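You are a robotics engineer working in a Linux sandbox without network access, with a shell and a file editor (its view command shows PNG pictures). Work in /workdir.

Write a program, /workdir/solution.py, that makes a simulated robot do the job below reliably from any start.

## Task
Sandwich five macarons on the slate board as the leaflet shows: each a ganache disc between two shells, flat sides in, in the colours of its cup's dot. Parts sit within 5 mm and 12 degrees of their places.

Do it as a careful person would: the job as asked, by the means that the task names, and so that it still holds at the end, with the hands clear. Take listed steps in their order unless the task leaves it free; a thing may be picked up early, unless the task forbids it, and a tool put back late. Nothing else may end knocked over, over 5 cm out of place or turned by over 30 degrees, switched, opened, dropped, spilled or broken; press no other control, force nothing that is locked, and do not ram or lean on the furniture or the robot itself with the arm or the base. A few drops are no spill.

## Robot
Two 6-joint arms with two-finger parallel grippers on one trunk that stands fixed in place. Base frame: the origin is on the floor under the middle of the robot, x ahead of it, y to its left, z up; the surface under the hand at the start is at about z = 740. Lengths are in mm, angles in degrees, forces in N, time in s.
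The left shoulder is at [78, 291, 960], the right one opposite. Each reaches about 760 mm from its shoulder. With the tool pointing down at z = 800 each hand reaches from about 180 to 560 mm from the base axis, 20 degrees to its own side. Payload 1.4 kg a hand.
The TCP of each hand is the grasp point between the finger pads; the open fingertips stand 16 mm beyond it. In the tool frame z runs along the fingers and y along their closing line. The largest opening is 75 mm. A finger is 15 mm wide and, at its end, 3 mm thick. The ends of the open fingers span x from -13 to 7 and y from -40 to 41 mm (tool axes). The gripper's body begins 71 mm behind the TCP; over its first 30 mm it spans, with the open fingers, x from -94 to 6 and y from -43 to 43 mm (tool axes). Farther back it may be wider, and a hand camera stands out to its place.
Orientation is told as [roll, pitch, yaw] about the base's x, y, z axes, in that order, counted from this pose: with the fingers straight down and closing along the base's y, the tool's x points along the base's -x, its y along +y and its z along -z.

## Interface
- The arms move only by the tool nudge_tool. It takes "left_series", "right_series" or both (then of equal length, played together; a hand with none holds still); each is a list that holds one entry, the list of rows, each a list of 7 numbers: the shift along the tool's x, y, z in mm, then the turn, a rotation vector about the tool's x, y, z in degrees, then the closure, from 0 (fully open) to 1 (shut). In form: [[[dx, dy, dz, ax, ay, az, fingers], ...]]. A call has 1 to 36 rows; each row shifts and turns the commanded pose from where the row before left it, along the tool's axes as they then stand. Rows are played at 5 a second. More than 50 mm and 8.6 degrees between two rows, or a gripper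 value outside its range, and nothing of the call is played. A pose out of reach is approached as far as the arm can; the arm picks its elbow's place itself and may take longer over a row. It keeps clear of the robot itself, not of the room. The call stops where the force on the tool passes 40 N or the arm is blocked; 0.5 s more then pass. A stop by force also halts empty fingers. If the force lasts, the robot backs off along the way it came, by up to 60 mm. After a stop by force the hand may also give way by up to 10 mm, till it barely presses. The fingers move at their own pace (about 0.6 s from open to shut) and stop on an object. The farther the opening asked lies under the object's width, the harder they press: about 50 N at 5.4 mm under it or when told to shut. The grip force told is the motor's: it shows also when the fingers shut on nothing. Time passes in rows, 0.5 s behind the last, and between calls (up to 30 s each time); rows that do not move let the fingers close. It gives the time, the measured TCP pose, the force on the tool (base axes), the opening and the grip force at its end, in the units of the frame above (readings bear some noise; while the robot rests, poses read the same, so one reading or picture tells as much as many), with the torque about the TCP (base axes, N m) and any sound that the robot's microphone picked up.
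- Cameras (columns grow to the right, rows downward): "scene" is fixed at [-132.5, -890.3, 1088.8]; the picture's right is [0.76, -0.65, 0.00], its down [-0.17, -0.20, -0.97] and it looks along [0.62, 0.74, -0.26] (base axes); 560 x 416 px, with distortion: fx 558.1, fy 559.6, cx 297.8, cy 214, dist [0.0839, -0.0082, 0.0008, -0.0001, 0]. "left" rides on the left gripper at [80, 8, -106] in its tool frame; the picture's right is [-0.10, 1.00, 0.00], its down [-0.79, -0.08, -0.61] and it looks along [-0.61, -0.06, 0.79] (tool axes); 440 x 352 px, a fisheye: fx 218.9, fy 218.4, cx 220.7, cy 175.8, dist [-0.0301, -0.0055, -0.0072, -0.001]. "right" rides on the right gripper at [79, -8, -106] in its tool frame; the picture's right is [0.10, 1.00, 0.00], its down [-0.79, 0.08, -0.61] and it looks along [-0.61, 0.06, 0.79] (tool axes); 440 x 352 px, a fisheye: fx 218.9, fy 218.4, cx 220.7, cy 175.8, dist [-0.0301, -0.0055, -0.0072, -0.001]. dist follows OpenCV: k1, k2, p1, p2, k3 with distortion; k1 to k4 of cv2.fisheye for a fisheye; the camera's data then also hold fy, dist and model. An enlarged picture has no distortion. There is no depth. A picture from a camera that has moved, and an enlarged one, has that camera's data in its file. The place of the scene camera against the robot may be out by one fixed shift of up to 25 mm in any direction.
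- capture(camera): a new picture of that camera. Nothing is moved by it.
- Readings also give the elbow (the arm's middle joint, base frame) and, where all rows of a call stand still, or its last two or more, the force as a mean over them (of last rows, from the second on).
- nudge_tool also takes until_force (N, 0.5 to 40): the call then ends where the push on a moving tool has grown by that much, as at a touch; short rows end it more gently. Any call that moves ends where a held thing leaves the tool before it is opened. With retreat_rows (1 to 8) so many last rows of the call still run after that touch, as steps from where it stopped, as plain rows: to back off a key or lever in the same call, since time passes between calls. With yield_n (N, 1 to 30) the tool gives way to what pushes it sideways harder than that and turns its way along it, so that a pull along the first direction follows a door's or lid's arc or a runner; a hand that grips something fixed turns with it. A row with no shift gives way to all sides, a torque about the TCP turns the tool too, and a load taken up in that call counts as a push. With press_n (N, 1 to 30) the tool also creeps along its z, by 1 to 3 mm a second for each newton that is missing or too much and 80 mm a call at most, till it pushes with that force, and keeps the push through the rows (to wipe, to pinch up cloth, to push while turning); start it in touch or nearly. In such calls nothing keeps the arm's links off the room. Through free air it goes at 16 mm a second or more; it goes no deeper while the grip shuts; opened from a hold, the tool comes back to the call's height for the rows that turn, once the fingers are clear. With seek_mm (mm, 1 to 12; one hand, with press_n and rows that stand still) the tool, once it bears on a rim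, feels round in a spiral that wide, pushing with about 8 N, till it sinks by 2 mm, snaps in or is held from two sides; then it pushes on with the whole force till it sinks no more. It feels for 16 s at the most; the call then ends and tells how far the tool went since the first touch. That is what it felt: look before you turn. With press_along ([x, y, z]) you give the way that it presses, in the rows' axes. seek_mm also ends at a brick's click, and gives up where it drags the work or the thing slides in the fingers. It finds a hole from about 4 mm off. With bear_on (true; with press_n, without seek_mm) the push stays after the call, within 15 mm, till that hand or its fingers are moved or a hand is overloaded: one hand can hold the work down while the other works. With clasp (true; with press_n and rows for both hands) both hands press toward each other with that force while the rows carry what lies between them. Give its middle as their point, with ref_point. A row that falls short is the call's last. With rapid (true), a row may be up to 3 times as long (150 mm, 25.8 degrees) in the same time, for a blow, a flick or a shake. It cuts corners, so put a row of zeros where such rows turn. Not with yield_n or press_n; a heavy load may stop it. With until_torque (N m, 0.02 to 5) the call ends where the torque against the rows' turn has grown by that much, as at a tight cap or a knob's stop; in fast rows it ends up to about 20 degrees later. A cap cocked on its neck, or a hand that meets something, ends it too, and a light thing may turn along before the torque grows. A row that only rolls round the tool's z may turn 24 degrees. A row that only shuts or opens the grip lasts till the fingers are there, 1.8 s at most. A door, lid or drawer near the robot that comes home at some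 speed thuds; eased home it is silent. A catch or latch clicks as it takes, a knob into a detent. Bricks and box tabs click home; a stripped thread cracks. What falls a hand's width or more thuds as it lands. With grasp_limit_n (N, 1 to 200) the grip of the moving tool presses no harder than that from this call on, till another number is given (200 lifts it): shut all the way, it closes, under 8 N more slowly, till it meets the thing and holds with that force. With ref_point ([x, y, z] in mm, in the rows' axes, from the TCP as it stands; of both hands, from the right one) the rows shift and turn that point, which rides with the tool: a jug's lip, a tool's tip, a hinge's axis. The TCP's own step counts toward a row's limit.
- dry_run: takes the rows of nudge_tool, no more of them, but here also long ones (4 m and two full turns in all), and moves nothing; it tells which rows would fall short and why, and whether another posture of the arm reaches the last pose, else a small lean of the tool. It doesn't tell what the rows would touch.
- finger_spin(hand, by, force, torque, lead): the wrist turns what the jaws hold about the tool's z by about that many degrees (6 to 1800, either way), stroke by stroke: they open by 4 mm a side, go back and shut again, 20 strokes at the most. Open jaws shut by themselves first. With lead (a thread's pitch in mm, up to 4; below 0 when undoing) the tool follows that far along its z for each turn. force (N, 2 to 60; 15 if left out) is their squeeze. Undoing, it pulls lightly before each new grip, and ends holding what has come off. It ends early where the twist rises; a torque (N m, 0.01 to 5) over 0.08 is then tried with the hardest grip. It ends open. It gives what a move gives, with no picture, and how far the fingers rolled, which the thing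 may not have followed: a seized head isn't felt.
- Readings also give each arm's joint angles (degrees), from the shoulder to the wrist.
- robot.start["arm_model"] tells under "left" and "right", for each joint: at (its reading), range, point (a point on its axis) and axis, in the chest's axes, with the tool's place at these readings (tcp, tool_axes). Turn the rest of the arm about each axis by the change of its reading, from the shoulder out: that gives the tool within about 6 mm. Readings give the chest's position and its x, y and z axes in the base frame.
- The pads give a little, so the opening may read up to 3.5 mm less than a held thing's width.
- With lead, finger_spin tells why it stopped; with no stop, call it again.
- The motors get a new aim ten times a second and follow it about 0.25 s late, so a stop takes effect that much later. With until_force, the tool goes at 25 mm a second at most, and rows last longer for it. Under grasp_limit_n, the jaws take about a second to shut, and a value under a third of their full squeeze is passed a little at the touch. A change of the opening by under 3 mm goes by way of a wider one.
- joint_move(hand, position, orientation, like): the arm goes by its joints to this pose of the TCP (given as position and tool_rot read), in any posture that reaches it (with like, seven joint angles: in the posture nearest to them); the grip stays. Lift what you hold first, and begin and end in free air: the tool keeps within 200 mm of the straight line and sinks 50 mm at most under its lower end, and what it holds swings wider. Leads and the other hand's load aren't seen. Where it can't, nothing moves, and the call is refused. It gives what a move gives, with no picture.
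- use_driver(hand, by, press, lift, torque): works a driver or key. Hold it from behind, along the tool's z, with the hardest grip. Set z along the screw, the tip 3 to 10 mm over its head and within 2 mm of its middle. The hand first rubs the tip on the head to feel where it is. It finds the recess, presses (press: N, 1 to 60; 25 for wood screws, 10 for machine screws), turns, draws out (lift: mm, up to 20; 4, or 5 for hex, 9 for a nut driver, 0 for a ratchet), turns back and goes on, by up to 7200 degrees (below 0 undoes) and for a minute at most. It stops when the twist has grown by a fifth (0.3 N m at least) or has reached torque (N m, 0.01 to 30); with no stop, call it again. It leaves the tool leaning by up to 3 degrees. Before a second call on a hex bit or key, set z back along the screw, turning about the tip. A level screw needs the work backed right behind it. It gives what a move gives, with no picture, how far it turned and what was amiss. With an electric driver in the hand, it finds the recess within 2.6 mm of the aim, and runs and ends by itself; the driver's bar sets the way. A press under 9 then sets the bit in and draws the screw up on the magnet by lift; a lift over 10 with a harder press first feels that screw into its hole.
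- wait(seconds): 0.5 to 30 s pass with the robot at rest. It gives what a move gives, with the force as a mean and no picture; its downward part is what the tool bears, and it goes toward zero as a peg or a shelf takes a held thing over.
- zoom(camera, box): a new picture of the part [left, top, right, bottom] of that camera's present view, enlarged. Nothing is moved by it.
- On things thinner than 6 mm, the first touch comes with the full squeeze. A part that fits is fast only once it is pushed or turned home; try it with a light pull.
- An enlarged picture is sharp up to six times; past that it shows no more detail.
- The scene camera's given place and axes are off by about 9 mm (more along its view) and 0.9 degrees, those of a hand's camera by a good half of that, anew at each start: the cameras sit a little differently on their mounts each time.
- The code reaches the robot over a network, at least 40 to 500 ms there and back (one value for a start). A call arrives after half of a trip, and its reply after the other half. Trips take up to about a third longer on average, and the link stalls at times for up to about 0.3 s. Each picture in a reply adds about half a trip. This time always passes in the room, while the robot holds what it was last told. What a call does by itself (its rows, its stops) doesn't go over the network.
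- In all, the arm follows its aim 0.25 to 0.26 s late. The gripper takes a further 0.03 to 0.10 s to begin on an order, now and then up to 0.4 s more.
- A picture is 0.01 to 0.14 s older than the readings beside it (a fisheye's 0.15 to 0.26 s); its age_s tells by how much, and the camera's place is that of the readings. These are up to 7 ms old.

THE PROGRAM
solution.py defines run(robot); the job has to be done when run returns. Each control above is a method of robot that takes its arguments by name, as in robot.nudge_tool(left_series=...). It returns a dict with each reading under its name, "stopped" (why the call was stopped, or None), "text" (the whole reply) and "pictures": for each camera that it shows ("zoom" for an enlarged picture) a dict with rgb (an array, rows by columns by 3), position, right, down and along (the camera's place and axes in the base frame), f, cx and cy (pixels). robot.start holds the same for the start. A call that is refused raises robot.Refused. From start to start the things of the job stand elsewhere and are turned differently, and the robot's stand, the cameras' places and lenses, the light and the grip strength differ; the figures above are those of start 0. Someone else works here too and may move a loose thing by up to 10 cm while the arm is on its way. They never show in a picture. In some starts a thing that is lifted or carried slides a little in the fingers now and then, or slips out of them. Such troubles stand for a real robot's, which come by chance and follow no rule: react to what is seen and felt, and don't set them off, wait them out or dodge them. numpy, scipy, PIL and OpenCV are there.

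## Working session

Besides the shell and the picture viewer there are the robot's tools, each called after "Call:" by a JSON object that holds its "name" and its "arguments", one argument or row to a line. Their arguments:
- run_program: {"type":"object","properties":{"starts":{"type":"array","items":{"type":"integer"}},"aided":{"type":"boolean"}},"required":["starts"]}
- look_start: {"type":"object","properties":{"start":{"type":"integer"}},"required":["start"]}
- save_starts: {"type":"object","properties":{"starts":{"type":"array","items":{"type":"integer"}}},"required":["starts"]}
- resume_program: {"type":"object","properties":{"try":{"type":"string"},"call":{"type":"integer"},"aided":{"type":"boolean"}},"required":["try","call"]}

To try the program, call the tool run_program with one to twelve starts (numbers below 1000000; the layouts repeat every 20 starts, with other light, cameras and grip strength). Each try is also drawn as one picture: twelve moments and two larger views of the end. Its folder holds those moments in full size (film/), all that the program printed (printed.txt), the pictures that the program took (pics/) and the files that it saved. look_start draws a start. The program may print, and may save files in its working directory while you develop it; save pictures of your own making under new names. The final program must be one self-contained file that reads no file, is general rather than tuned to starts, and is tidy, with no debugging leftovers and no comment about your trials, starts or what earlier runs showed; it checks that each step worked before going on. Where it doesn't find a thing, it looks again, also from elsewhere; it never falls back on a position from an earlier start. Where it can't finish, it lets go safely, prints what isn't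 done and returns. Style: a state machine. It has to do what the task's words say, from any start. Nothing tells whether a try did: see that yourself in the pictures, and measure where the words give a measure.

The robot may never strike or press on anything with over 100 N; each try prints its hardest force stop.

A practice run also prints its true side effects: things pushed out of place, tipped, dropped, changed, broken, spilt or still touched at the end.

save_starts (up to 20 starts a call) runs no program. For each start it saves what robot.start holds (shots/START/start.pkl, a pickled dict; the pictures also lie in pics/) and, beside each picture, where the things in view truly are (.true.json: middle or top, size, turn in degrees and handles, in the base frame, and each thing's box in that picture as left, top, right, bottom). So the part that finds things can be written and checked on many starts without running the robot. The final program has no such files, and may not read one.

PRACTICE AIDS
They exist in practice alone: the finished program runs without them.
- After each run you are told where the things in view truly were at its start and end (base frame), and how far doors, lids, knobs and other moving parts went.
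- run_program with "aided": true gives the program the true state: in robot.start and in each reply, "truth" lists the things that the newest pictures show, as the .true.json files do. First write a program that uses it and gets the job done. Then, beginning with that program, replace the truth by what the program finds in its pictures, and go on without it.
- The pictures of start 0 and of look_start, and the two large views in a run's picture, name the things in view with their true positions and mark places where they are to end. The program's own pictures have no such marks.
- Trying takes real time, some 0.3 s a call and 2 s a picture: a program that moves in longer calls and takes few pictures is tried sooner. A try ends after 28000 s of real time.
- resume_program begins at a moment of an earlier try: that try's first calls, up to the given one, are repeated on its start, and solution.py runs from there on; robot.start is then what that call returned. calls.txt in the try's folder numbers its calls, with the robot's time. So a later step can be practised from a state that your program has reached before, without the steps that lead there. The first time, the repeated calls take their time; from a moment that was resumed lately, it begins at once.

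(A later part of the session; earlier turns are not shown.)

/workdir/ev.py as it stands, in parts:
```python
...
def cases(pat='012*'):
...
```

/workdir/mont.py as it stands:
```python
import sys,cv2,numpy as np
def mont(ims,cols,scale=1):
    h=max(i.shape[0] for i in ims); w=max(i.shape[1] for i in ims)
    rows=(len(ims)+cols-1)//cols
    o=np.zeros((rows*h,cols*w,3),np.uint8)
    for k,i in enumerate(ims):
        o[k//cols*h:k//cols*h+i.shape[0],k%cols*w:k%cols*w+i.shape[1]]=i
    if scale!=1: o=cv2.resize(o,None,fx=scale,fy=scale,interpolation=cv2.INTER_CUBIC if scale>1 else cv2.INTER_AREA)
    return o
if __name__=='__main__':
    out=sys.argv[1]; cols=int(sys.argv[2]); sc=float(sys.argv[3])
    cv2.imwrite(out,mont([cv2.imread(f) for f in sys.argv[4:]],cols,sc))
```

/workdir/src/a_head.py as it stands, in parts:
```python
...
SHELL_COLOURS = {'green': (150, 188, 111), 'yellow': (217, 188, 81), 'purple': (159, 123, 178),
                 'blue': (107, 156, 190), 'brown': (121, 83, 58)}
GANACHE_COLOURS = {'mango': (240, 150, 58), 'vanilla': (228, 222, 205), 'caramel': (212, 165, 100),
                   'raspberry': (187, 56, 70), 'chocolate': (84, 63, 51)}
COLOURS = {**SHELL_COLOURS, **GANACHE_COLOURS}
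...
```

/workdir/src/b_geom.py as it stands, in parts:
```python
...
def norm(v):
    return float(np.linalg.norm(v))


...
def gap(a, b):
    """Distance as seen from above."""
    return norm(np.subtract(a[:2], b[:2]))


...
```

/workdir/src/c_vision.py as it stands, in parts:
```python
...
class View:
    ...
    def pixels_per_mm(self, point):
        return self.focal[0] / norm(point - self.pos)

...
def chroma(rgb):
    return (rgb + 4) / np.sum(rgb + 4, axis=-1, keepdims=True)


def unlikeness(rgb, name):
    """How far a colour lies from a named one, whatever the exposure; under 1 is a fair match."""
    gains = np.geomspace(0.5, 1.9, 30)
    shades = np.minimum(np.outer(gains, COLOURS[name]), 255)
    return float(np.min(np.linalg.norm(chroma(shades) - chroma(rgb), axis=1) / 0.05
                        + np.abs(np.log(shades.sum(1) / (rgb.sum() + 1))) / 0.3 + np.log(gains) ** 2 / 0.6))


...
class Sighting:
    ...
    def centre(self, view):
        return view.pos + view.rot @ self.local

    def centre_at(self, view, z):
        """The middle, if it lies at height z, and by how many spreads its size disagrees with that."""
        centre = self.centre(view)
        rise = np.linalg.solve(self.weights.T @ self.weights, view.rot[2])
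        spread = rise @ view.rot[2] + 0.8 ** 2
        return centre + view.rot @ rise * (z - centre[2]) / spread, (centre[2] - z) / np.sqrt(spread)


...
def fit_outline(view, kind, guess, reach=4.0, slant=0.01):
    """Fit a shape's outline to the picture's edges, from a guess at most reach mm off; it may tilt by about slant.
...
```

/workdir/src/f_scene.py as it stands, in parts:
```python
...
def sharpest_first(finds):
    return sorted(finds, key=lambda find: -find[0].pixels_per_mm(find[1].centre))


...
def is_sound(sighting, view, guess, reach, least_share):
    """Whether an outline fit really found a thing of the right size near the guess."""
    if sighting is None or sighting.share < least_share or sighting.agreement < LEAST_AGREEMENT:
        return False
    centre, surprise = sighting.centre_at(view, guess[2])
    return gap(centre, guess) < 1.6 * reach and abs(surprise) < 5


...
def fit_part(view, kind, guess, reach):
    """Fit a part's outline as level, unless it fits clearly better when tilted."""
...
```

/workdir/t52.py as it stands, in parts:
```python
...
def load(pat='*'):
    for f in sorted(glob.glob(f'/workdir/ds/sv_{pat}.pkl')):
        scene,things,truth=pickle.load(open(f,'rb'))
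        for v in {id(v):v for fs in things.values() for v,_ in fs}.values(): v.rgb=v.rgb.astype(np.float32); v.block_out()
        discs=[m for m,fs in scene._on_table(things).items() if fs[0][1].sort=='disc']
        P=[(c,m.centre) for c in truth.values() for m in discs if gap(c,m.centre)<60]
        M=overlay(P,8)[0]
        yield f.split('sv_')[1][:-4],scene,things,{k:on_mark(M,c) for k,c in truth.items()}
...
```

View /workdir/start0/pics/000_scene.png

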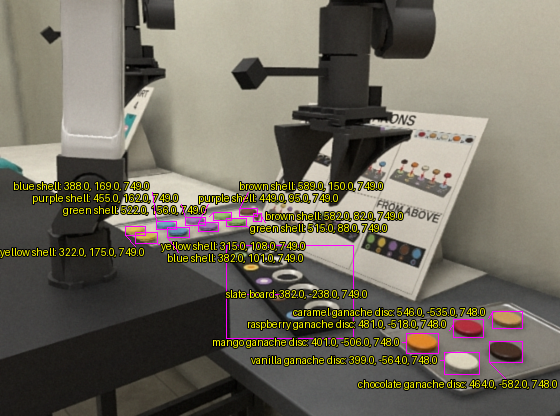

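```bash
cd /workdir && cat > t53.py <<'E'
from t52 import *
import collections
W=collections.defaultdict(list)
for run,scene,things,truth in load():
    for (k,n),c in truth.items():
        ms=[(m,fs) for m,fs in things.items() if fs[0][1].sort=='disc' and gap(m.centre,c)<20]
        if not ms: continue
        m,fs=max(ms,key=lambda x:len(x[1]))
        for v,b in sharpest_first(fs)[:3]:
            r=[]
            for kind in ('ganache','lower','upper'):
                s=fit_outline(v,kind,b.centre,6)
                r+= [np.nan]*3 if s is None else [s.centre(v)[2]-749, s.centre_at(v,749)[1], s.agreement]
            W[k,n].append(r+[v.pixels_per_mm(b.centre)])
pickle.dump(dict(W),open('v/w53.pkl','wb'))
for k in sorted(W):
    a=np.array(W[k]); print(k,len(a),' | '.join('dz %.1f±%.1f sur %.1f±%.1f ag %.2f'%(np.nanmedian(a[:,i]),np.nanstd(a[:,i]),np.nanmedian(a[:,i+1]),np.nanstd(a[:,i+1]),np.nanmedian(a[:,i+2])) for i in (0,3,6)),'%.1f'%np.median(a[:,-1]))
E
timeout 550 python3 t53.py; grep -n "mango\|yellow upper" runs/017_start8/log.txt | head -40
```

```text
('ganache', 'caramel') 108 dz 2.7±2.7 sur 0.5±0.7 ag 1.00 | dz -11.4±3.9 sur -3.0±1.4 ag 1.00 | dz -3.9±4.8 sur -0.9±1.1 ag 0.84 0.9
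('ganache', 'chocolate') 107 dz -0.1±3.0 sur -0.0±0.6 ag 0.95 | dz -8.7±3.3 sur -2.3±1.2 ag 0.93 | dz -6.3±3.9 sur -1.5±0.7 ag 1.00 0.9
('ganache', 'mango') 106 dz -0.4±3.0 sur -0.1±0.7 ag 1.00 | dz -16.3±6.3 sur -3.3±1.3 ag 0.98 | dz -10.0±5.2 sur -1.9±1.2 ag 0.76 0.8
('ganache', 'raspberry') 104 dz 1.2±2.8 sur 0.3±0.8 ag 1.00 | dz -11.9±3.2 sur -3.2±1.3 ag 1.00 | dz -7.9±3.6 sur -1.8±0.6 ag 1.00 0.9
('ganache', 'vanilla') 98 dz 2.1±2.8 sur 0.4±0.7 ag 1.00 | dz -14.4±5.3 sur -3.2±1.1 ag 1.00 | dz -4.7±6.2 sur -0.9±1.6 ag 0.85 0.9
('lower', 'blue') 108 dz 3.1±3.3 sur 0.7±0.8 ag 0.66 | dz -2.7±1.6 sur -0.8±0.5 ag 0.97 | dz -2.4±2.6 sur -0.7±0.7 ag 0.77 1.2
('lower', 'brown') 108 dz 2.7±1.7 sur 0.5±0.4 ag 0.66 | dz -3.2±1.7 sur -0.8±0.5 ag 0.98 | dz -1.4±2.4 sur -0.4±0.6 ag 0.86 1.0
('lower', 'green') 108 dz 3.2±2.5 sur 0.6±0.6 ag 0.66 | dz -2.6±1.9 sur -0.8±0.6 ag 0.98 | dz 0.4±3.7 sur 0.1±1.0 ag 0.80 1.1
('lower', 'purple') 108 dz 3.0±2.7 sur 0.7±0.7 ag 0.71 | dz -2.8±1.7 sur -0.8±0.5 ag 0.98 | dz -3.1±2.3 sur -0.9±0.6 ag 0.79 1.1
('lower', 'yellow') 104 dz 5.5±4.4 sur 1.1±1.0 ag 0.89 | dz -3.3±2.0 sur -0.8±0.5 ag 1.00 | dz -2.3±3.1 sur -0.6±0.7 ag 0.89 0.9
('upper', 'blue') 108 dz 5.3±2.8 sur 1.5±0.7 ag 0.95 | dz -4.4±2.1 sur -1.2±0.7 ag 0.98 | dz -1.4±1.8 sur -0.4±0.5 ag 1.00 1.1
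('upper', 'brown') 108 dz 1.0±2.0 sur 0.3±0.5 ag 0.95 | dz -5.4±2.6 sur -1.3±0.7 ag 0.96 | dz -4.2±2.4 sur -1.1±0.7 ag 1.00 1.0
('upper', 'green') 108 dz 3.7±1.9 sur 1.0±0.6 ag 0.91 | dz -4.4±1.9 sur -1.3±0.6 ag 0.98 | dz -1.5±2.1 sur -0.5±0.7 ag 1.00 1.1
('upper', 'purple') 108 dz 4.3±2.1 sur 1.2±0.7 ag 0.95 | dz -5.0±2.1 sur -1.5±0.6 ag 0.96 | dz -1.7±2.0 sur -0.5±0.6 ag 1.00 1.2
('upper', 'yellow') 104 dz 3.8±4.5 sur 0.9±1.0 ag 0.98 | dz -3.4±2.8 sur -0.8±0.7 ag 1.00 | dz -1.4±2.1 sur -0.3±0.5 ag 1.00 0.9
66:  find mango ganache [281.3 233.7   0. ] 2.16 -0.30
71:  find yellow upper shell [ 236.7 -495.6    0. ] 1.52 -0.03
76:[('green', 'chocolate'), ('yellow', 'mango'), ('purple', 'vanilla'), ('brown', 'caramel'), ('blue', 'raspberry')] Mark(centre=array([ 328.9, -145.1,    0. ]), yaw=np.float64(-71.56430978873202), anchor=None) [array([ 0. , -0.7,  1.4, -3.3,  0.8,  1.5,  0.1,  0.1,  0.7,  0. ,  0. ,  4.4,  0. , -0.8, -0.1, -0.4, -0. ,  0.4,  3.3,  8.9]), array([ 0.2,  0.8, -0.2,  1.3,  0.8, -0.1,  0. ,  0.1,  0.3, 10.4, -1.3, -0.6,  0.2, -1.4,  0.6,  0.3, -0.2, -3. ,  0.8,  6.3])]
431:  plan mango ganache left 15.0 None 0.6276905216399038
432:== APPROACH mango ganache
437:== SEEK_PART mango ganache
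443:  find mango ganache [281.2 236.6   0. ] 2.70 -0.27
444:== CHOOSE mango ganache
445:  plan mango ganache right 25.0 None 1.6384421591523455
448:== APPROACH mango ganache
457:== GRASP mango ganache
463:== CARRY mango ganache
468:== AIM mango ganache
474:== CLOSE_IN mango ganache
481:== SET_DOWN mango ganache
493:== RELEASE mango ganache
497:== CHECK mango ganache
502:== CHOOSE mango ganache
503:  plan mango ganache right 15.0 None 0.0
504:== APPROACH mango ganache
515:== GRASP mango ganache
523:== CARRY mango ganache
528:== AIM mango ganache
534:== CLOSE_IN mango ganache
541:== SET_DOWN mango ganache
549:== RELEASE mango ganache
553:== CHECK mango ganache
558:== CHOOSE mango ganache
559:  plan mango ganache right 15.0 None 0.0
560:== APPROACH mango ganache
566:== CHECK mango ganache
571:== CHOOSE mango ganache
1187:  plan yellow upper shell right 10.0 None 3.3281495068377076
1188:== APPROACH yellow upper shell
1197:== GRASP yellow upper shell
1205:== CARRY yellow upper shell
1210:== AIM yellow upper shell
1216:== CLOSE_IN yellow upper shell
1223:== SET_DOWN yellow upper shell
1233:== RELEASE yellow upper shell
```

```bash
cd /workdir && cat > t54.py <<'E'
from t52 import *
D={}
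for run,scene,things,truth in load():
    o={}
    for (k,n),c in truth.items():
        ms=[(m,fs) for m,fs in things.items() if fs[0][1].sort=='disc' and gap(m.centre,c)<20]
        if not ms: continue
        m,fs=max(ms,key=lambda x:len(x[1]))
        o[k,n]=[(b.colour,v.pixels_per_mm(b.centre),np.percentile(v.rgb,97)) for v,b in sharpest_first(fs)]
    D[run]=o
pickle.dump(D,open('v/c54.pkl','wb'))
for run in ('017_start8','012_start8'):
  for k,l in D[run].items():
    if k[0]=='ganache' or k[1]=='yellow': print(run,k,[(c.round().astype(int).tolist(),round(s,1)) for c,s,_ in l])
E
timeout 550 python3 t54.py
```

```text
017_start8 ('ganache', 'chocolate') [([132, 97, 84], np.float64(1.1)), ([133, 99, 86], np.float64(0.9)), ([124, 91, 77], np.float64(0.6))]
017_start8 ('lower', 'yellow') [([255, 221, 102], np.float64(1.0)), ([248, 209, 96], np.float64(1.0)), ([248, 212, 103], np.float64(0.8)), ([255, 254, 134], np.float64(0.7)), ([254, 254, 140], np.float64(0.5))]
017_start8 ('ganache', 'mango') [([255, 237, 163], np.float64(1.0)), ([255, 210, 106], np.float64(0.7)), ([191, 139, 87], np.float64(0.4))]
017_start8 ('upper', 'yellow') [([249, 211, 94], np.float64(1.0)), ([215, 177, 75], np.float64(0.9)), ([254, 248, 123], np.float64(0.6)), ([254, 252, 144], np.float64(0.5))]
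017_start8 ('ganache', 'vanilla') [([255, 255, 255], np.float64(1.0)), ([255, 255, 254], np.float64(0.7))]
017_start8 ('ganache', 'caramel') [([255, 211, 131], np.float64(1.9)), ([255, 215, 134], np.float64(1.2)), ([253, 195, 123], np.float64(0.9)), ([255, 230, 150], np.float64(0.6)), ([249, 220, 158], np.float64(0.5)), ([246, 212, 159], np.float64(0.5))]
017_start8 ('ganache', 'raspberry') [([248, 71, 89], np.float64(1.0)), ([250, 92, 108], np.float64(0.7))]
012_start8 ('ganache', 'chocolate') [([132, 96, 83], np.float64(1.2)), ([131, 96, 83], np.float64(0.9)), ([125, 91, 77], np.float64(0.6))]
012_start8 ('lower', 'yellow') [([255, 220, 101], np.float64(1.0)), ([247, 208, 96], np.float64(1.0)), ([248, 214, 103], np.float64(0.8)), ([255, 254, 135], np.float64(0.7)), ([254, 253, 139], np.float64(0.5))]
012_start8 ('ganache', 'mango') [([255, 236, 158], np.float64(1.1)), ([255, 210, 107], np.float64(0.7)), ([199, 141, 92], np.float64(0.4))]
012_start8 ('upper', 'yellow') [([247, 209, 95], np.float64(1.0)), ([216, 177, 75], np.float64(0.9)), ([252, 216, 102], np.float64(0.9)), ([254, 252, 131], np.float64(0.6)), ([253, 250, 142], np.float64(0.5))]
012_start8 ('ganache', 'vanilla') [([255, 255, 255], np.float64(1.0)), ([255, 255, 254], np.float64(0.7))]
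012_start8 ('ganache', 'caramel') [([255, 210, 130], np.float64(1.9)), ([255, 211, 132], np.float64(1.2)), ([250, 192, 120], np.float64(0.9)), ([255, 232, 151], np.float64(0.6)), ([251, 223, 160], np.float64(0.5)), ([243, 208, 155], np.float64(0.5))]
012_start8 ('ganache', 'raspberry') [([243, 70, 88], np.float64(1.0)), ([250, 92, 108], np.float64(0.7))]
```

```bash
cd /workdir && cat > t55.py <<'E'
from lib import *
D=pickle.load(open('v/c54.pkl','rb'))
def unl_veil(rgb,name,vs=30.):
    gains=np.geomspace(0.5,1.9,30)[:,None,None]; veil=np.linspace(0,0.3,7)[:,None]**1
    lin=(np.array(COLOURS[name])/255)**2.2
    sh=np.minimum(255*gains*(lin+ (veil**2)*2.5)**(1/2.2),255)
    c=np.linalg.norm(chroma(sh)-chroma(rgb),axis=-1)/0.05+np.abs(np.log(sh.sum(-1)/(rgb.sum()+1)))/0.3+np.log(gains[...,0])**2/0.6+veil[:,0]*vs/10
    return c.min()
def A(l,n): return np.mean([unlikeness(c,n) for c,_,_ in l[:5]])
def Aw(l,n): return np.average([unlikeness(c,n) for c,_,_ in l[:5]],weights=[s*(0.3 if c.max()>252 else 1) for c,s,_ in l[:5]])
def B(l,n): return np.mean([unl_veil(c,n) for c,_,_ in l[:5]])
def B2(l,n): return np.mean([unl_veil(c,n,15) for c,_,_ in l[:5]])
def C(l,n): return np.min([unlikeness(c,n) for c,_,_ in l[:5]])
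def Md(l,n): return np.median([unlikeness(c,n) for c,_,_ in l[:5]])
for f in (A,Aw,B,B2,C,Md):
    out=[];out2=[]
    for run,o in D.items():
        K=list(o); U={(k,n):f(o[k],n) for k in K for n in COLOURS}
        for a,b in itertools.combinations(K,2):
            if a[1]==b[1]: continue
            m=U[a,b[1]]+U[b,a[1]]-U[a,a[1]]-U[b,b[1]]
            (out if (a[0]=='ganache')==(b[0]=='ganache') else out2).append((round(float(m),2),run[4:],a[1],b[1]))
    print(f.__name__,sorted(out)[:5],'\n   across',sorted(out2)[:6])
E
timeout 550 python3 t55.py
```

```text
A [(0.38, 'start8', 'mango', 'caramel'), (0.4, 'start8', 'mango', 'caramel'), (1.86, 'start35', 'mango', 'caramel'), (2.04, 'start28', 'mango', 'caramel'), (2.3, 'start28', 'mango', 'caramel')] 
   across [(-0.11, 'start8', 'mango', 'yellow'), (-0.09, 'start8', 'yellow', 'mango'), (-0.04, 'start8', 'mango', 'yellow'), (-0.0, 'start8', 'yellow', 'mango'), (0.65, 'start13', 'chocolate', 'brown'), (0.7, 'start15', 'chocolate', 'brown')]
Aw [(0.26, 'start8', 'mango', 'caramel'), (0.27, 'start8', 'mango', 'caramel'), (2.24, 'start28', 'mango', 'caramel'), (2.24, 'start35', 'mango', 'caramel'), (2.36, 'start28', 'mango', 'caramel')] 
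   across [(-0.29, 'start8', 'mango', 'yellow'), (-0.29, 'start8', 'yellow', 'mango'), (-0.23, 'start8', 'mango', 'yellow'), (-0.19, 'start8', 'yellow', 'mango'), (0.63, 'start13', 'chocolate', 'brown'), (0.65, 'start15', 'chocolate', 'brown')]
B [(0.12, 'start8', 'mango', 'caramel'), (0.17, 'start8', 'mango', 'caramel'), (1.22, 'start35', 'mango', 'caramel'), (1.48, 'start28', 'mango', 'caramel'), (1.68, 'start28', 'mango', 'caramel')] 
   across [(0.44, 'start8', 'yellow', 'mango'), (0.48, 'start15', 'chocolate', 'brown'), (0.52, 'start8', 'yellow', 'mango'), (0.54, 'start8', 'mango', 'yellow'), (0.58, 'start8', 'mango', 'yellow'), (0.67, 'start13', 'chocolate', 'brown')]
B2 [(0.08, 'start8', 'mango', 'caramel'), (0.17, 'start8', 'mango', 'caramel'), (1.12, 'start35', 'mango', 'caramel'), (1.33, 'start28', 'mango', 'caramel'), (1.5, 'start28', 'mango', 'caramel')] 
   across [(0.4, 'start8', 'yellow', 'mango'), (0.41, 'start15', 'chocolate', 'brown'), (0.49, 'start8', 'yellow', 'mango'), (0.53, 'start8', 'mango', 'yellow'), (0.57, 'start8', 'mango', 'yellow'), (0.66, 'start13', 'chocolate', 'brown')]
C [(0.95, 'start8', 'mango', 'caramel'), (1.0, 'start8', 'mango', 'caramel'), (1.26, 'start35', 'mango', 'caramel'), (1.97, 'start28', 'mango', 'caramel'), (2.27, 'start1', 'mango', 'caramel')] 
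   across [(-0.01, 'start8', 'yellow', 'mango'), (0.0, 'start8', 'mango', 'yellow'), (0.0, 'start8', 'yellow', 'mango'), (0.01, 'start8', 'mango', 'yellow'), (0.63, 'start13', 'chocolate', 'brown'), (0.64, 'start6', 'chocolate', 'brown')]
Md [(0.2, 'start8', 'mango', 'caramel'), (0.25, 'start8', 'mango', 'caramel'), (1.52, 'start28', 'mango', 'caramel'), (1.55, 'start28', 'mango', 'caramel'), (2.04, 'start35', 'mango', 'caramel')] 
   across [(-0.43, 'start8', 'mango', 'yellow'), (-0.42, 'start8', 'yellow', 'mango'), (-0.34, 'start8', 'yellow', 'mango'), (-0.28, 'start8', 'mango', 'yellow'), (0.59, 'start13', 'chocolate', 'brown'), (0.6, 'start13', 'chocolate', 'brown')]
```

```bash
cd /workdir && cat ds2.py | head -60; cat ev.py | head -50; cat pics.py
```

```text
# dataset from an aided run: survey replayed, then every picture with the truth mapped into my frame
from lib import *
import lib
class Replay:
    class Refused(Exception): pass
    def __init__(s,R): s.R=R; s.start=R[0][2]; s.n=0
    def __getattr__(s,name):
        def call(**kw):
            s.n+=1; assert s.R[s.n][0]==name,(s.n,name,s.R[s.n][0]); return s.R[s.n][2]
        return call
def things_of(T,known):
    for t in T:
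        if t['size'][0]<50:
            k='ganache' if 'ganache' in t['name'] else 'lower' if t['tilt']>90 else 'upper'
            c=np.array(t['centre'],float); c[2]+={759:.4,760:-.3,778:-.3,768:.3,769:-.3}.get(c[2],0)
            known[k,t['name'].split()[0]]=(c,min(t['tilt'],180-t['tilt']))
        elif 'slate' in t['name']: known['board']=Mark(at_height(t['centre'],0),t['yaw'])
    B=known['board']
    return [(*k,*v) for k,v in known.items() if k!='board']+[(s,s,on_mark(B,board_spot(s,o)+[0,13.5,0]),0) for s in('rim','dot') for o in CUP_OFFSETS]
for run in sys.argv[1:]:
    R=records(run); rob=Replay(R); job=Job(rob)
    while job.survey() is State.SURVEY: pass
    known={}
    for r in R[:rob.n+1]:
        if r[2].get('truth'):
            try: T=things_of(r[2]['truth'],known)
            except KeyError: pass
    P=[(c,p.centre) for k,n,c,_ in T for p in job.scene.known_parts() if p.name==n and gap(c,p.centre)<60]
    M=overlay(P,6)[0]; out=[]; st=None; n0=rob.n
    for l in open(f'runs/{run}/log.txt'):
        if l.startswith('=='): st=l.split()
        if not l.startswith(' pic') or (n:=int(l.split()[1]))<=n0: continue
        h=getattr(job,l.split()[3]); h._note(next(R[i][2] for i in range(n,0,-1) if R[i][0]=='nudge_tool')); rob.n=n-1
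        v=h.look(l.split()[2]=='zoom'); T=[(k,nm,on_mark(M,c),t) for k,nm,c,t in things_of(R[n][2]['truth'],known)]
        for reach in(7,4):
            v.block_out([(k,c) for k,_,c,_ in T if k in LAYERS]); res=[]
            for k,nm,c,t in T:
                if c[2]<751 or k not in LAYERS:
                    s=fit_outline(v,k,c,reach)
                    if is_sound(s,v,c,reach,.5): res.append((s.centre_at(v,c[2])[0]-c,v.pixels_per_mm(c)**2))
            if res: T=[(k,nm,c+np.average([r[0] for r in res],0,[r[1] for r in res])*[1,1,0],t) for k,nm,c,t in T]
        out.append(dict(n=n,run=run,state=st[1],target=tuple(st[2:4]),side=h.side,pose=h.pose(),T=T,refs=len(res),v=dict(v.__dict__,rgb=v.rgb.astype(np.uint8),sightings=[],cover=None)))
    pickle.dump(out,open(f'ds/{run}.pkl','wb')); print(run,len(out))
from lib import *
import glob,os
def load(pat='012*'):
    for f in sorted(glob.glob(f'/workdir/ds/{pat}.pkl')):
        last=None
        for o in pickle.load(open(f,'rb')):
            v=View.__new__(View); v.__dict__.update(o['v']); o['view']=v
            if last is not None and o['state'] in('APPROACH','SEEK_PART') and any(norm(v.pos-p)<6 for p in last): continue
            last=(last or [])+[v.pos]; v.rgb=v.rgb.astype(np.float32); yield o
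def crop(v,c,size=120,r=32):
    p=v.pixels(c); s=size/2/(r*v.pixels_per_mm(c))
    M=np.array([[-s,0,size/2+s*p[0]],[0,-s,size/2+s*p[1]]])
    return cv2.warpAffine(v.rgb[...,::-1].astype(np.uint8),M,(size,size),flags=cv2.INTER_CUBIC),lambda q:q@M[:,:2].T+M[:,2]
def label(im,t,y=10): cv2.putText(im,t,(2,y),0,.36,(255,255,255),2); cv2.putText(im,t,(2,y),0,.36,(0,0,0),1)
def sheet(ims,cols=10,name='v/a.png'):
    while len(ims)%cols: ims.append(0*ims[0])
    cv2.imwrite(name,np.vstack([np.hstack(ims[i:i+cols]) for i in range(0,len(ims),cols)]))
def cases(pat='012*'):
    for o in load(pat):
        v=o['view']; tip=o['pose'][0]
        if v.fisheye is not None or o['refs']<2 and o['run'].endswith('15'): continue
        v.block_out([(k,c) for k,_,c,_ in o['T'] if k in LAYERS])
        for k,n,c,t in o['T']:
            if k not in LAYERS or v.shows(v.ring(c,20),v.level(c)).mean()<.6 or gap(c,tip)>85: continue
            held=o['state'] in('AIM','CLOSE_IN','SET_DOWN') and norm(c-tip)<11 and o['target'][0]==n
            if not held and any(gap(c,d)<15 and 3<d[2]-c[2]<22 and kk in LAYERS for kk,_,d,_ in o['T']): continue
            yield o,v,k,n,c,t,('held' if held and o['state']!='SET_DOWN' else 'rest' if held else 'tray' if c[2]<752 else 'stack')
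if __name__=='__main__':
    rng=np.random.default_rng(0); S={}; ims=[]
    for o,v,k,n,c,t,w in cases(sys.argv[2] if len(sys.argv)>2 else '012*'):
        g=c+np.r_[rng.normal(0,1.3,2),0]; s=fit_outline(v,k,g,5); s=s if k!='lower' or w!='stack' or s and s.agreement>.85 else fit_outline(v,k,g,5,6); el=np.degrees(np.arctan2(v.pos[2]-c[2],gap(v.pos,c)))
        why='none' if s is None else ('' if s.share>.33 and s.agreement>.65 else 'agr') if w in('held','rest') else 'agr' if s.agreement<LEAST_AGREEMENT else 'snd' if not is_sound(s,v,g,5,.45) else 'col' if not looks_like(s.colour,n) else ''
        key=(w,k if k!='ganache' else n,'' if el>28 else 'graze','tilted' if t>3 else ''); e=None
        if not why:
            f=heading(bearing(c-v.pos)); e=s.centre_at(v,c[2])[0]-c; e=np.array([e@f,e@np.cross(UP,f),s.centre(v)[2]-c[2]])
        S.setdefault(key,[]).append((why,e))
        if (why or norm(e[:2])>2.5) and sys.argv[1:] and any(a in ' '.join(key) for a in sys.argv[1].split(',')):
            im,f=crop(v,c,160)
            if s: [cv2.circle(im,tuple(int(a) for a in p),0,(255,0,255),1) for p in f(outline(v,FACES[k],s.centre(v))[1])]
            label(im,'%s:%d %s t%d e%d'%(o['run'][9:],o['n'],why or 'off%.1f'%norm(e[:2]),t,el)); label(im,'%s %s '%(w,k[0])+('%.2f %.2f z%.1f'%(s.share,s.agreement,s.centre(v)[2]-c[2]) if s else ''),155); ims.append(im)
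    for key in sorted(S):
        E=np.array([e for w,e in S[key] if not w]).reshape(-1,3)
        print(' '.join(key).ljust(22),len(S[key]),dict(Counter(w for w,e in S[key] if w)),*((E.mean(0).round(1),E.std(0).round(1)) if len(E) else ()))
    if ims: print(len(ims)); sheet(ims[::len(ims)//48+1],8)
from lib import *
def picno(run,state,pat):
    st=None; o=[]
    for l in open(f'runs/{run}/log.txt'):
        if l.startswith('=='): st=l.split()
        elif l.startswith(' pic') and st[1]==state and pat in ' '.join(st[2:]): o.append(int(l.split()[1]))
    return o
def image(R,n): return list(R[n][2]['pictures'].values())[0]['rgb']
if __name__=='__main__':
    ims=[]; C={}
    for a in sys.argv[1:]:
        run,state,pat,i=a.split(':'); run=run.replace('_','_start'); R=C.setdefault(run,None) or records(run); C[run]=R
        n=picno(run,state,pat)[int(i)]; im=image(R,n)[...,::-1].copy(); print(a,n,im.shape)
        im=cv2.resize(im,(440,352),interpolation=cv2.INTER_AREA); cv2.putText(im,f'{a} {n}',(3,14),0,.45,(0,255,255),1); ims.append(im)
    while len(ims)%3: ims.append(0*ims[0])
    cv2.imwrite('v/a.png',np.vstack([np.hstack(ims[i:i+3]) for i in range(0,len(ims),3)]))
```

```bash
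cd /workdir && cat > t56.py <<'E'
from ev import *
D={}
for o,v,k,n,c,t,w in cases('01*'):
    if w!='tray' or o['state']!='APPROACH': continue
    s=fit_part(v,k,c,4)
    if not is_sound(s,v,c,4,.45): continue
    tgt=o['target'][0]==n and o['target'][1]==k
    D.setdefault(o['run'],{}).setdefault((k,n),[]).append((s.colour,v.pixels_per_mm(c),tgt))
pickle.dump(D,open('v/c56.pkl','wb'))
W={}
for run,d in D.items():
    for (k,n),l in d.items():
        for c,s,tgt in l:
            if not tgt: continue
            u={r:unlikeness(c,r) for r in COLOURS}; rv=min((r for r in u if r!=n),key=u.get)
            W.setdefault(n,[]).append((u[rv]-u[n],u[n],rv,run[4:],c.round().astype(int).tolist()))
for n,l in W.items():
    l.sort(); print(n,len(l),'max u %.1f'%max(x[1] for x in l),[('%.1f'%x[0],)+x[2:] for x in l[:3]])
E
timeout 550 python3 t56.py
```

```text
green 104 max u 2.0 [('0.8', 'chocolate', 'start15', [57, 74, 41]), ('1.3', 'chocolate', 'start14', [63, 84, 46]), ('1.4', 'chocolate', 'start23', [67, 87, 47])]
purple 96 max u 1.2 [('1.6', 'vanilla', 'start1', [166, 125, 172]), ('1.6', 'vanilla', 'start1', [183, 143, 197]), ('1.6', 'chocolate', 'start10', [80, 58, 84])]
brown 83 max u 2.0 [('0.1', 'chocolate', 'start3', [45, 30, 20]), ('0.1', 'chocolate', 'start20', [109, 77, 59]), ('0.1', 'chocolate', 'start18', [106, 76, 56])]
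yellow 79 max u 1.8 [('0.2', 'mango', 'start15', [237, 201, 81]), ('0.4', 'mango', 'start1', [200, 166, 60]), ('0.4', 'mango', 'start1', [199, 165, 60])]
blue 103 max u 1.2 [('2.1', 'purple', 'start28', [90, 125, 150]), ('2.1', 'purple', 'start1', [107, 153, 175]), ('2.2', 'purple', 'start28', [84, 115, 140])]
chocolate 44 max u 1.3 [('-0.5', 'brown', 'start1', [80, 54, 39]), ('-0.5', 'brown', 'start6', [70, 46, 33]), ('-0.3', 'brown', 'start13', [67, 45, 33])]
raspberry 46 max u 1.2 [('2.3', 'brown', 'start23', [104, 35, 42]), ('2.3', 'brown', 'start26', [125, 43, 50]), ('3.0', 'brown', 'start15', [134, 44, 47])]
vanilla 46 max u 1.0 [('0.7', 'green', 'start15', [248, 235, 207]), ('0.8', 'green', 'start1', [222, 209, 177]), ('0.9', 'green', 'start9', [243, 232, 206])]
mango 41 max u 2.3 [('1.6', 'raspberry', 'start28', [157, 81, 20]), ('1.6', 'brown', 'start10', [142, 81, 27]), ('1.6', 'yellow', 'start33', [255, 169, 49])]
caramel 42 max u 1.4 [('-0.5', 'brown', 'start6', [122, 88, 47]), ('-0.4', 'brown', 'start28', [140, 97, 57]), ('-0.1', 'brown', 'start0', [119, 91, 54])]
```

```bash
cd /workdir && cat > t57.py <<'E'
from lib import *
D=pickle.load(open('v/c56.pkl','rb'))
W={}
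for run,d in D.items():
    for (k,n),l in d.items():
        for c,s,tgt in l:
            if not tgt: continue
            S=GANACHE_COLOURS if k=='ganache' else SHELL_COLOURS
            for r in S:
                if r!=n: W.setdefault((n,r),[]).append(unlikeness(c,r)-unlikeness(c,n))
for k,l in W.items():
    if min(l)<2.5: print(k,len(l),np.percentile(l,[0,10,50,100]))
E
timeout 550 python3 t57.py; sed -n 430,460p runs/017_start8/log.txt | cut -c1-200
```

```text
('green', 'yellow') 104 [1.75 2.01 2.62 2.84]
('green', 'brown') 104 [1.61 2.26 2.99 3.74]
('purple', 'blue') 96 [1.82 1.99 2.31 2.72]
('brown', 'yellow') 83 [1.79 2.26 3.   3.73]
('yellow', 'green') 79 [1.99 2.34 2.59 2.79]
('yellow', 'brown') 79 [0.48 1.15 1.72 2.42]
('blue', 'purple') 103 [2.09 2.28 2.57 2.72]
('chocolate', 'caramel') 44 [1.64 2.1  2.79 3.65]
('vanilla', 'caramel') 46 [1.05 1.28 1.95 2.63]
('vanilla', 'chocolate') 46 [1.35 2.24 3.33 4.97]
('mango', 'caramel') 41 [2.08 2.34 2.42 2.47]
('mango', 'raspberry') 41 [1.59 2.3  2.8  3.97]
('caramel', 'mango') 42 [0.73 1.3  1.99 2.36]
('caramel', 'vanilla') 42 [2.24 2.63 3.05 3.64]
('caramel', 'chocolate') 42 [0.43 0.74 1.53 2.78]
== CHOOSE brown lower shell
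  plan mango ganache left 15.0 None 0.6276905216399038
== APPROACH mango ganache
 move l 28 {} t 251.1 F [0.3, -0.3, 0.9] w 50.2 0.0  
   to [279.2 231.5 805. ] -48 15 miss [-2.1  3.2  3.9]
 pic 166 zoom left
  obs ['greu -1.0', 'puru -1.0', 'brou -1.0', 'bluu -1.0'] 6 drift [-0.3  0.3  0.1] z [-0.5  0.6 -3.   1.   4.8  5.2]
== SEEK_PART mango ganache
 move l 7 {} t 253.3 F [-1.6, 0.1, -0.7] w 75.0 0.0  
   to [281.8 228.6 855. ] -18 10 miss [-1.1 -0.6  0.1]
 pic 168 capture left
  obs ['greu -1.0', 'puru -1.0', 'brou -1.0', 'bluu -1.0'] 11 drift [0.2 0.  0.9] z [-1.3 -0.7 -7.8  0.2 -2.1  0.3  1.   1.8  6.3  6.5 -1.7]
  board 7 of 7 [0.2 0.1 0. ] [0.5 0.5 0. ]
  find mango ganache [281.2 236.6   0. ] 2.70 -0.27
== CHOOSE mango ganache
  plan mango ganache right 25.0 None 1.6384421591523455
 move l 15 {} t 257.9 F [-0.2, -1.2, -0.6] w 75.0 0.1  
   to [203. 505. 965.] 55 0 miss [-0.4  0.3 -1.8]
== APPROACH mango ganache
 move r 36 {} t 265.7 F [-1.6, -3.6, 0.1] w 50.8 0.0  
   to [280.5 233.9 805. ] 68 25 miss [-0.5 -0.   0.2]
 pic 171 zoom right
  obs ['mang -1.0', 'bluu -1.0'] 2 drift [-0.2 -0.3 -0.6] z [7.2 1.2]
 move r 18 {} t 270.2 F [-0.5, -1.8, 0.9] w 50.8 0.2  
   to [280.8 232.6 758.9] 68 25 miss [ 1.2 -0.2 -1.5]
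 pic 173 zoom right
  obs ['mang -1.0', 'bluu -1.0'] 2 drift [-1.1  0.7 -0.6] z [1.8 0.5]
== GRASP mango ganache
 move r 2 {'until_force': 12} t 271.5 F [-0.1, -0.1, -2.2] w 50.8 0.1  
   to [281.1 230.5 752.5] 68 25 miss [-1.1 -1.  -3.1]
 move r 3 {'until_force': 12} t 272.7 F [0.7, 0.6, -0.5] w 50.8 0.0  
```

```bash
cd /workdir && cat t50.py && timeout 500 python3 t50.py 017_start0 017_start3 017_start6 017_start8 017_start11 017_start13 2>&1 | cut -c1-220; for s in 0 3 6 8 11 13; do echo $s; grep -h "Not done" runs/017_start$s/printed.txt; done
```

```text
from lib import *
np.set_printoptions(precision=0)
for run in sys.argv[1:]:
    R=records(run); L=open(f'runs/{run}/log.txt').read().splitlines(); print('--',run)
    for i,l in enumerate(L):
        if 'FAULT drop' in l or 'thing left' in l:
            col=l.split()[2] if 'FAULT' in l else [x for x in L[:i] if x.startswith('==')][-1].split()[2]
            n=next(int(x.split()[1]) for x in L[i:] if x.startswith(' pic'))
            seq=[]
            for x in L[i+1:]:
                if x.startswith('=='):
                    if x.split()[2]!=col and seq and x.split()[1]!='CHOOSE': break
                    seq.append(x.split()[1][:6].lower())
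                elif x.startswith(' pic') and seq and seq[-1].startswith('seek'): seq[-1]+='.'
            print(n,l.strip()[:70].replace('FAULT drop ',''),[(t['centre'],t['tilt']) for t in R[n][2]['truth'] if t['name'].startswith(col)],' '.join(seq[:9]))
-- 017_start0
104 blue lower shell [ 360.9 -223.5  804.2] from goal 143.84812 [([361.0, -221.0, 761.0], 171), ([388.0, 169.0, 749.0], 0)] seek_p. choose approa grasp carry aim close_ set_do releas
155 brown lower shell [491.9  92.8 806.1] from goal 114.2162753 [([499.0, 85.0, 749.0], 180), ([589.0, 150.0, 749.0], 0)] seek_p. choose approa grasp carry aim close_ set_do releas
284 yellow upper shell [ 404.7 -154.1  805.8] from goal 25.7677 [([414.0, -178.0, 759.0], 180), ([465.0, -63.0, 745.0], 180)] seek_p. choose approa swap choose
355 blue upper shell [ 357.9 -302.3  809.3] from goal 64.467988 [([356.0, -368.0, 759.0], 180), ([348.0, -296.0, 771.0], 41)] seek_p............ choose
392 purple upper shell [312.5 110.1 804.9] from goal 1.98878765 [([395.0, -241.0, 759.0], 180), ([318.0, 108.0, 749.0], 0)] seek_p. choose approa grasp carry aim close_ set_do releas
-- 017_start3
57 blue lower shell [435.9 -76.9 856.1] from goal 26.807448897 [([423.0, -79.0, 764.0], 175), ([459.0, 170.0, 749.0], 0)] seek_p. choose approa grasp carry aim close_ set_do close_
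228 brown lower shell [435.  -59.1 806.4] from goal 59.78785123 [([374.0, -46.0, 745.0], 180), ([673.0, 190.0, 749.0], 0)] seek_p. choose approa grasp carry aim close_ set_do releas
340 raspberry ganache [ 451.7 -182.4  807.2] from goal 130.8611 [([500.0, -174.0, 744.0], 180)] seek_p. choose approa grasp carry seek_p. choose approa grasp
354 raspberry ganache [ 474.2 -117.6  807. ] from goal 70.98274 [([470.0, -114.0, 758.0], 180)] seek_p. choose approa grasp carry seek_p. choose approa grasp
368 raspberry ganache [ 476.4 -115.9  804.8] from goal 70.64383 [([473.0, -117.0, 758.0], 180)] seek_p. choose approa grasp carry aim close_ set_do releas
-- 017_start6
58 blue lower shell [317.7 -71.7 856.3] from goal 72.314012065 [([337.0, -84.0, 759.0], 180), ([409.0, 147.0, 749.0], 0)] seek_p. choose approa grasp carry aim close_ set_do releas
92 yellow lower shell [ 307.5 -220.9  807.7] from goal 7.98429 [([329.0, -231.0, 761.0], 171), ([342.0, 143.0, 749.0], 0)] seek_p............ choose approa seek_p............ choose approa seek_p............ choose appro
275 green lower shell [365.6  96.  801.2] from goal 26.04559325 [([390.0, 85.0, 749.0], 180), ([543.0, 156.0, 749.0], 0)] seek_p. choose approa grasp carry aim seek_b. carry aim
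318 yellow lower shell [ 306.8 -220.1  807.2] from goal 7.81528 [([330.0, -232.0, 761.0], 172), ([342.0, 143.0, 749.0], 0)] seek_p............ choose approa grasp carry aim close_ set_do releas
376 brown lower shell [453.3  98.4 806.8] from goal 62.63004401 [([479.0, 84.0, 749.0], 180), ([610.0, 161.0, 749.0], 0)] seek_p. choose approa grasp carry aim close_ set_do releas
-- 017_start8
86 yellow lower shell [294.5  25.4 805.4] from goal 108.138621 [([285.0, 44.0, 745.0], 180), ([276.0, 237.0, 749.0], 0)] seek_p. choose approa grasp carry aim close_ set_do releas
203 move r 3 {'until_force': 12} t 307.2 F [-0.6, -1.6, 4.8] w 32.9 5.0 st [([228.0, -490.0, 748.0], 0)] releas check choose approa check choose
222 chocolate ganache [ 286.7 -167.5  805.8] from goal 146.6378 [([285.0, -164.0, 758.0], 0)] seek_p. choose approa grasp carry aim close_ set_do releas
262 caramel ganache [ 358.7 -334.7  809.3] from goal 127.471165 [([357.0, -334.0, 744.0], 0)] seek_p. choose approa grasp choose approa grasp carry aim
320 vanilla ganache [ 320.4 -153.   803.9] from goal 11.3622525 [([324.0, -146.0, 768.0], 0)] seek_p............ choose
356 green upper shell [323.   28.7 805.1] from goal 60.57991826 [([282.0, -18.0, 759.0], 180), ([323.0, 24.0, 745.0], 0)] seek_p. choose approa grasp carry aim close_ set_do releas
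-- 017_start11
57 green lower shell [402.6 -80.9 856.7] from goal 23.56762663 [([389.0, -81.0, 764.0], 180), ([488.0, 207.0, 749.0], 0)] seek_p. choose approa seek_p. choose approa grasp carry aim
157 brown lower shell [465.5 144.2 804. ] from goal 109.9320038 [([458.0, 141.0, 749.0], 180), ([555.0, 196.0, 749.0], 0)] seek_p. choose approa grasp carry aim close_ set_do releas
211 chocolate ganache [388.5 -82.3 805.8] from goal 17.98015265 [([380.0, -89.0, 764.0], 18)] seek_p............ choose
249 mango ganache [ 389.8 -202.2  804.4] from goal 74.279813858 [([321.0, -205.0, 744.0], 180)] seek_p. choose approa grasp carry aim close_ set_do close_
339 raspberry ganache [ 471.9 -460.3  806.4] from goal 140.4550 [([459.0, -465.0, 748.0], 0)] seek_p. choose approa grasp carry aim close_ set_do releas
-- 017_start13
78 purple lower shell [346.9  24.9 804.8] from goal 147.760507 [([353.0, 29.0, 769.0], 174), ([356.0, 288.0, 749.0], 0)] seek_p............ choose
116 brown lower shell [ 351.1 -172.8  805.4] from goal 16.17653 [([356.0, -173.0, 762.0], 165), ([490.0, 280.0, 749.0], 0)] seek_p. choose approa grasp carry seek_p. choose approa grasp
131 move r 4 {} t 224.4 F [0.2, 0.2, -0.8] w 26.6 0.0 stopped in row 3 (ri [([356.0, -180.0, 760.0], 174), ([490.0, 280.0, 749.0], 0)] seek_p. choose approa grasp carry aim close_ set_do releas
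131 brown lower shell [ 354.8 -188.1  798. ] from goal 1.793379 [([356.0, -180.0, 760.0], 174), ([490.0, 280.0, 749.0], 0)] seek_p. choose approa grasp carry aim close_ set_do releas
185 yellow lower shell [286.2  73.2 806.4] from goal 145.675911 [([268.0, 57.0, 745.0], 0), ([222.0, 297.0, 749.0], 0)] seek_p. choose approa swap choose approa swap choose approa
383 brown upper shell [ 354.6 -175.2  805.8] from goal 12.96643 [([355.0, -183.0, 759.0], 180), ([368.0, -157.0, 771.0], 44)] seek_p............ choose
0
Not done: the yellow upper shell is not in its place; the yellow upper shell lies the wrong side up.
Not done: the blue upper shell is not in its place; the blue upper shell was lost from sight.
3
6
8
Not done: the vanilla ganache is not in its place; the vanilla ganache was lost from sight.
Not done: the green upper shell is not in its place; the green upper shell could not be aimed at its cup.
Not done: the yellow upper shell is not in its place; the yellow upper shell was lost from sight.
Not done: the purple upper shell is not in its place; the vanilla ganache was lost from sight.
11
Not done: the chocolate ganache is not in its place; the chocolate ganache was lost from sight.
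Not done: the green upper shell is not in its place; the chocolate ganache was lost from sight.
13
Not done: the purple lower shell is not in its place; the purple lower shell was lost from sight.
Not done: the vanilla ganache is not in its place; the purple lower shell was lost from sight.
Not done: the purple upper shell is not in its place; the purple lower shell was lost from sight.
Not done: the brown upper shell is not in its place; the brown upper shell was lost from sight.
```

```bash
cd /workdir && sed -n 1245,1375p runs/017_start8/log.txt | grep -v "^ move\|^   to" | cut -c1-170
```

```text
== CHECK green upper shell
 pic 454 zoom right
  obs ['greu -1.0', 'puru -1.0'] 4 drift [-0.6  0.3 -0.2] z [-0.4 -5.1  1.1  1.1]
== SEEK_BOARD green upper shell
 pic 456 capture right
 pic 458 capture right
== SEEK_PART green upper shell
 pic 460 capture right
  obs ['greu -1.0', 'puru -1.0'] 6 drift [-0.5  0.9  0.3] z [  6.  -14.1   4.2   1.8   5.6   2.3]
  board 4 of 4 [0.2 0.  0.1] [0.4 0.6 0. ]
== CHOOSE green upper shell
  plan green upper shell right 15.0 None 0.0
== APPROACH green upper shell
 pic 462 zoom right
  obs ['greu -1.0', 'puru -1.0'] 4 drift [-0.9  0.1 -0.6] z [-0.3 -3.9  1.1  0.7]
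== CHECK green upper shell
 pic 463 zoom right
  obs ['greu -1.0', 'puru -1.0'] 4 drift [-0.4  0.1 -0.4] z [-0.5 -3.5  1.1  0.7]
== SEEK_BOARD green upper shell
 pic 465 capture right
 pic 467 capture right
== SEEK_PART green upper shell
 pic 469 capture right
  obs ['greu -1.0', 'puru -1.0'] 7 drift [-0.2  0.5  0.3] z [  7.  -12.9  -4.1   4.3   4.    5.1   3.5]
  board 4 of 5 [0.  0.2 0.1] [0.4 0.5 0. ]
== CHOOSE green upper shell
  plan green upper shell right 15.0 None 0.0
== APPROACH green upper shell
 pic 471 zoom right
  obs ['greu -1.0'] 3 drift [-0.9 -0.4 -0.5] z [-0.5  0.7 -3.1]
== CHECK green upper shell
 pic 472 zoom right
  obs ['greu -1.0', 'puru -1.0'] 4 drift [-0.3  0.8 -0.1] z [-0.4 -2.8  1.1  0.9]
== SEEK_BOARD green upper shell
 pic 474 capture right
 pic 476 capture right
== SEEK_PART green upper shell
 pic 478 capture right
  obs ['greu -1.0', 'puru -1.0'] 7 drift [-0.2  0.2  0.3] z [  5.8 -13.9  -4.5   4.2   1.3   4.2   3.4]
  board 4 of 5 [-0.   0.2  0.1] [0.4 0.5 0. ]
== CHOOSE green upper shell
  plan green upper shell right 15.0 None 0.0
== APPROACH green upper shell
 pic 480 zoom right
  obs ['greu -1.0'] 3 drift [-0.3 -0.3 -0. ] z [ 1.8  0.9 -3.4]
 pic 482 zoom right
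  obs ['greu -0.8', 'puru -1.0'] 4 drift [-0.3  0.1 -0.3] z [-1.  -2.3  0.7  0.2]
== GRASP green upper shell
== CARRY green upper shell
== AIM green upper shell
 pic 489 zoom right
  obs ['puru -1.0'] 4 drift [0.4 0.  0. ] z [-4.5 -1.6  0.6  0.8]
  board 3 of 3 [ 0.  0. -0.] [0.2 0.2 0.2]
  below [-0.1  1.1 -0.3] ('TRUE', (array([ 0.2,  0.8, -0.4]), 0))
  held [-2.6  0.  -1.5] miss [-0.3  0.   2. ] 0.73 0.89 0
== CLOSE_IN green upper shell
 pic 491 zoom right
  obs ['puru -1.0'] 3 drift [ 0.4  0.2 -0.1] z [-2.5  0.6  0.5]
  held [-2.  -0.  -0.9] miss [-1.   0.1  1.6] 0.73 0.89 0
== SEEK_BOARD green upper shell
 pic 494 capture right
 pic 496 capture right
== CARRY green upper shell
== AIM green upper shell
 pic 498 zoom right
  obs ['puru -1.0'] 4 drift [-0.3 -0.  -0.3] z [-4.5 -2.6  0.5  0.5]
  board 3 of 3 [ 0.1  0.  -0.1] [0.3 0.1 0.2]
  below [ 0.   1.  -0.4] ('TRUE', (array([ 0.2,  0.8, -0.4]), 0))
  held [-2.   0.  -0.6] miss [-1.  -0.1  1.4] 0.75 0.89 0
== CLOSE_IN green upper shell
 pic 500 zoom right
  obs ['puru -1.0'] 3 drift [ 1.4 -0.3  0.2] z [0.1 0.3 0.1]
  held [-2.2 -0.1 -0.5] miss [-0.2  0.2  0.4] 0.73 0.89 0
== SEEK_BOARD green upper shell
== TURN_BACK green upper shell
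== CARRY green upper shell
== AIM green upper shell
```

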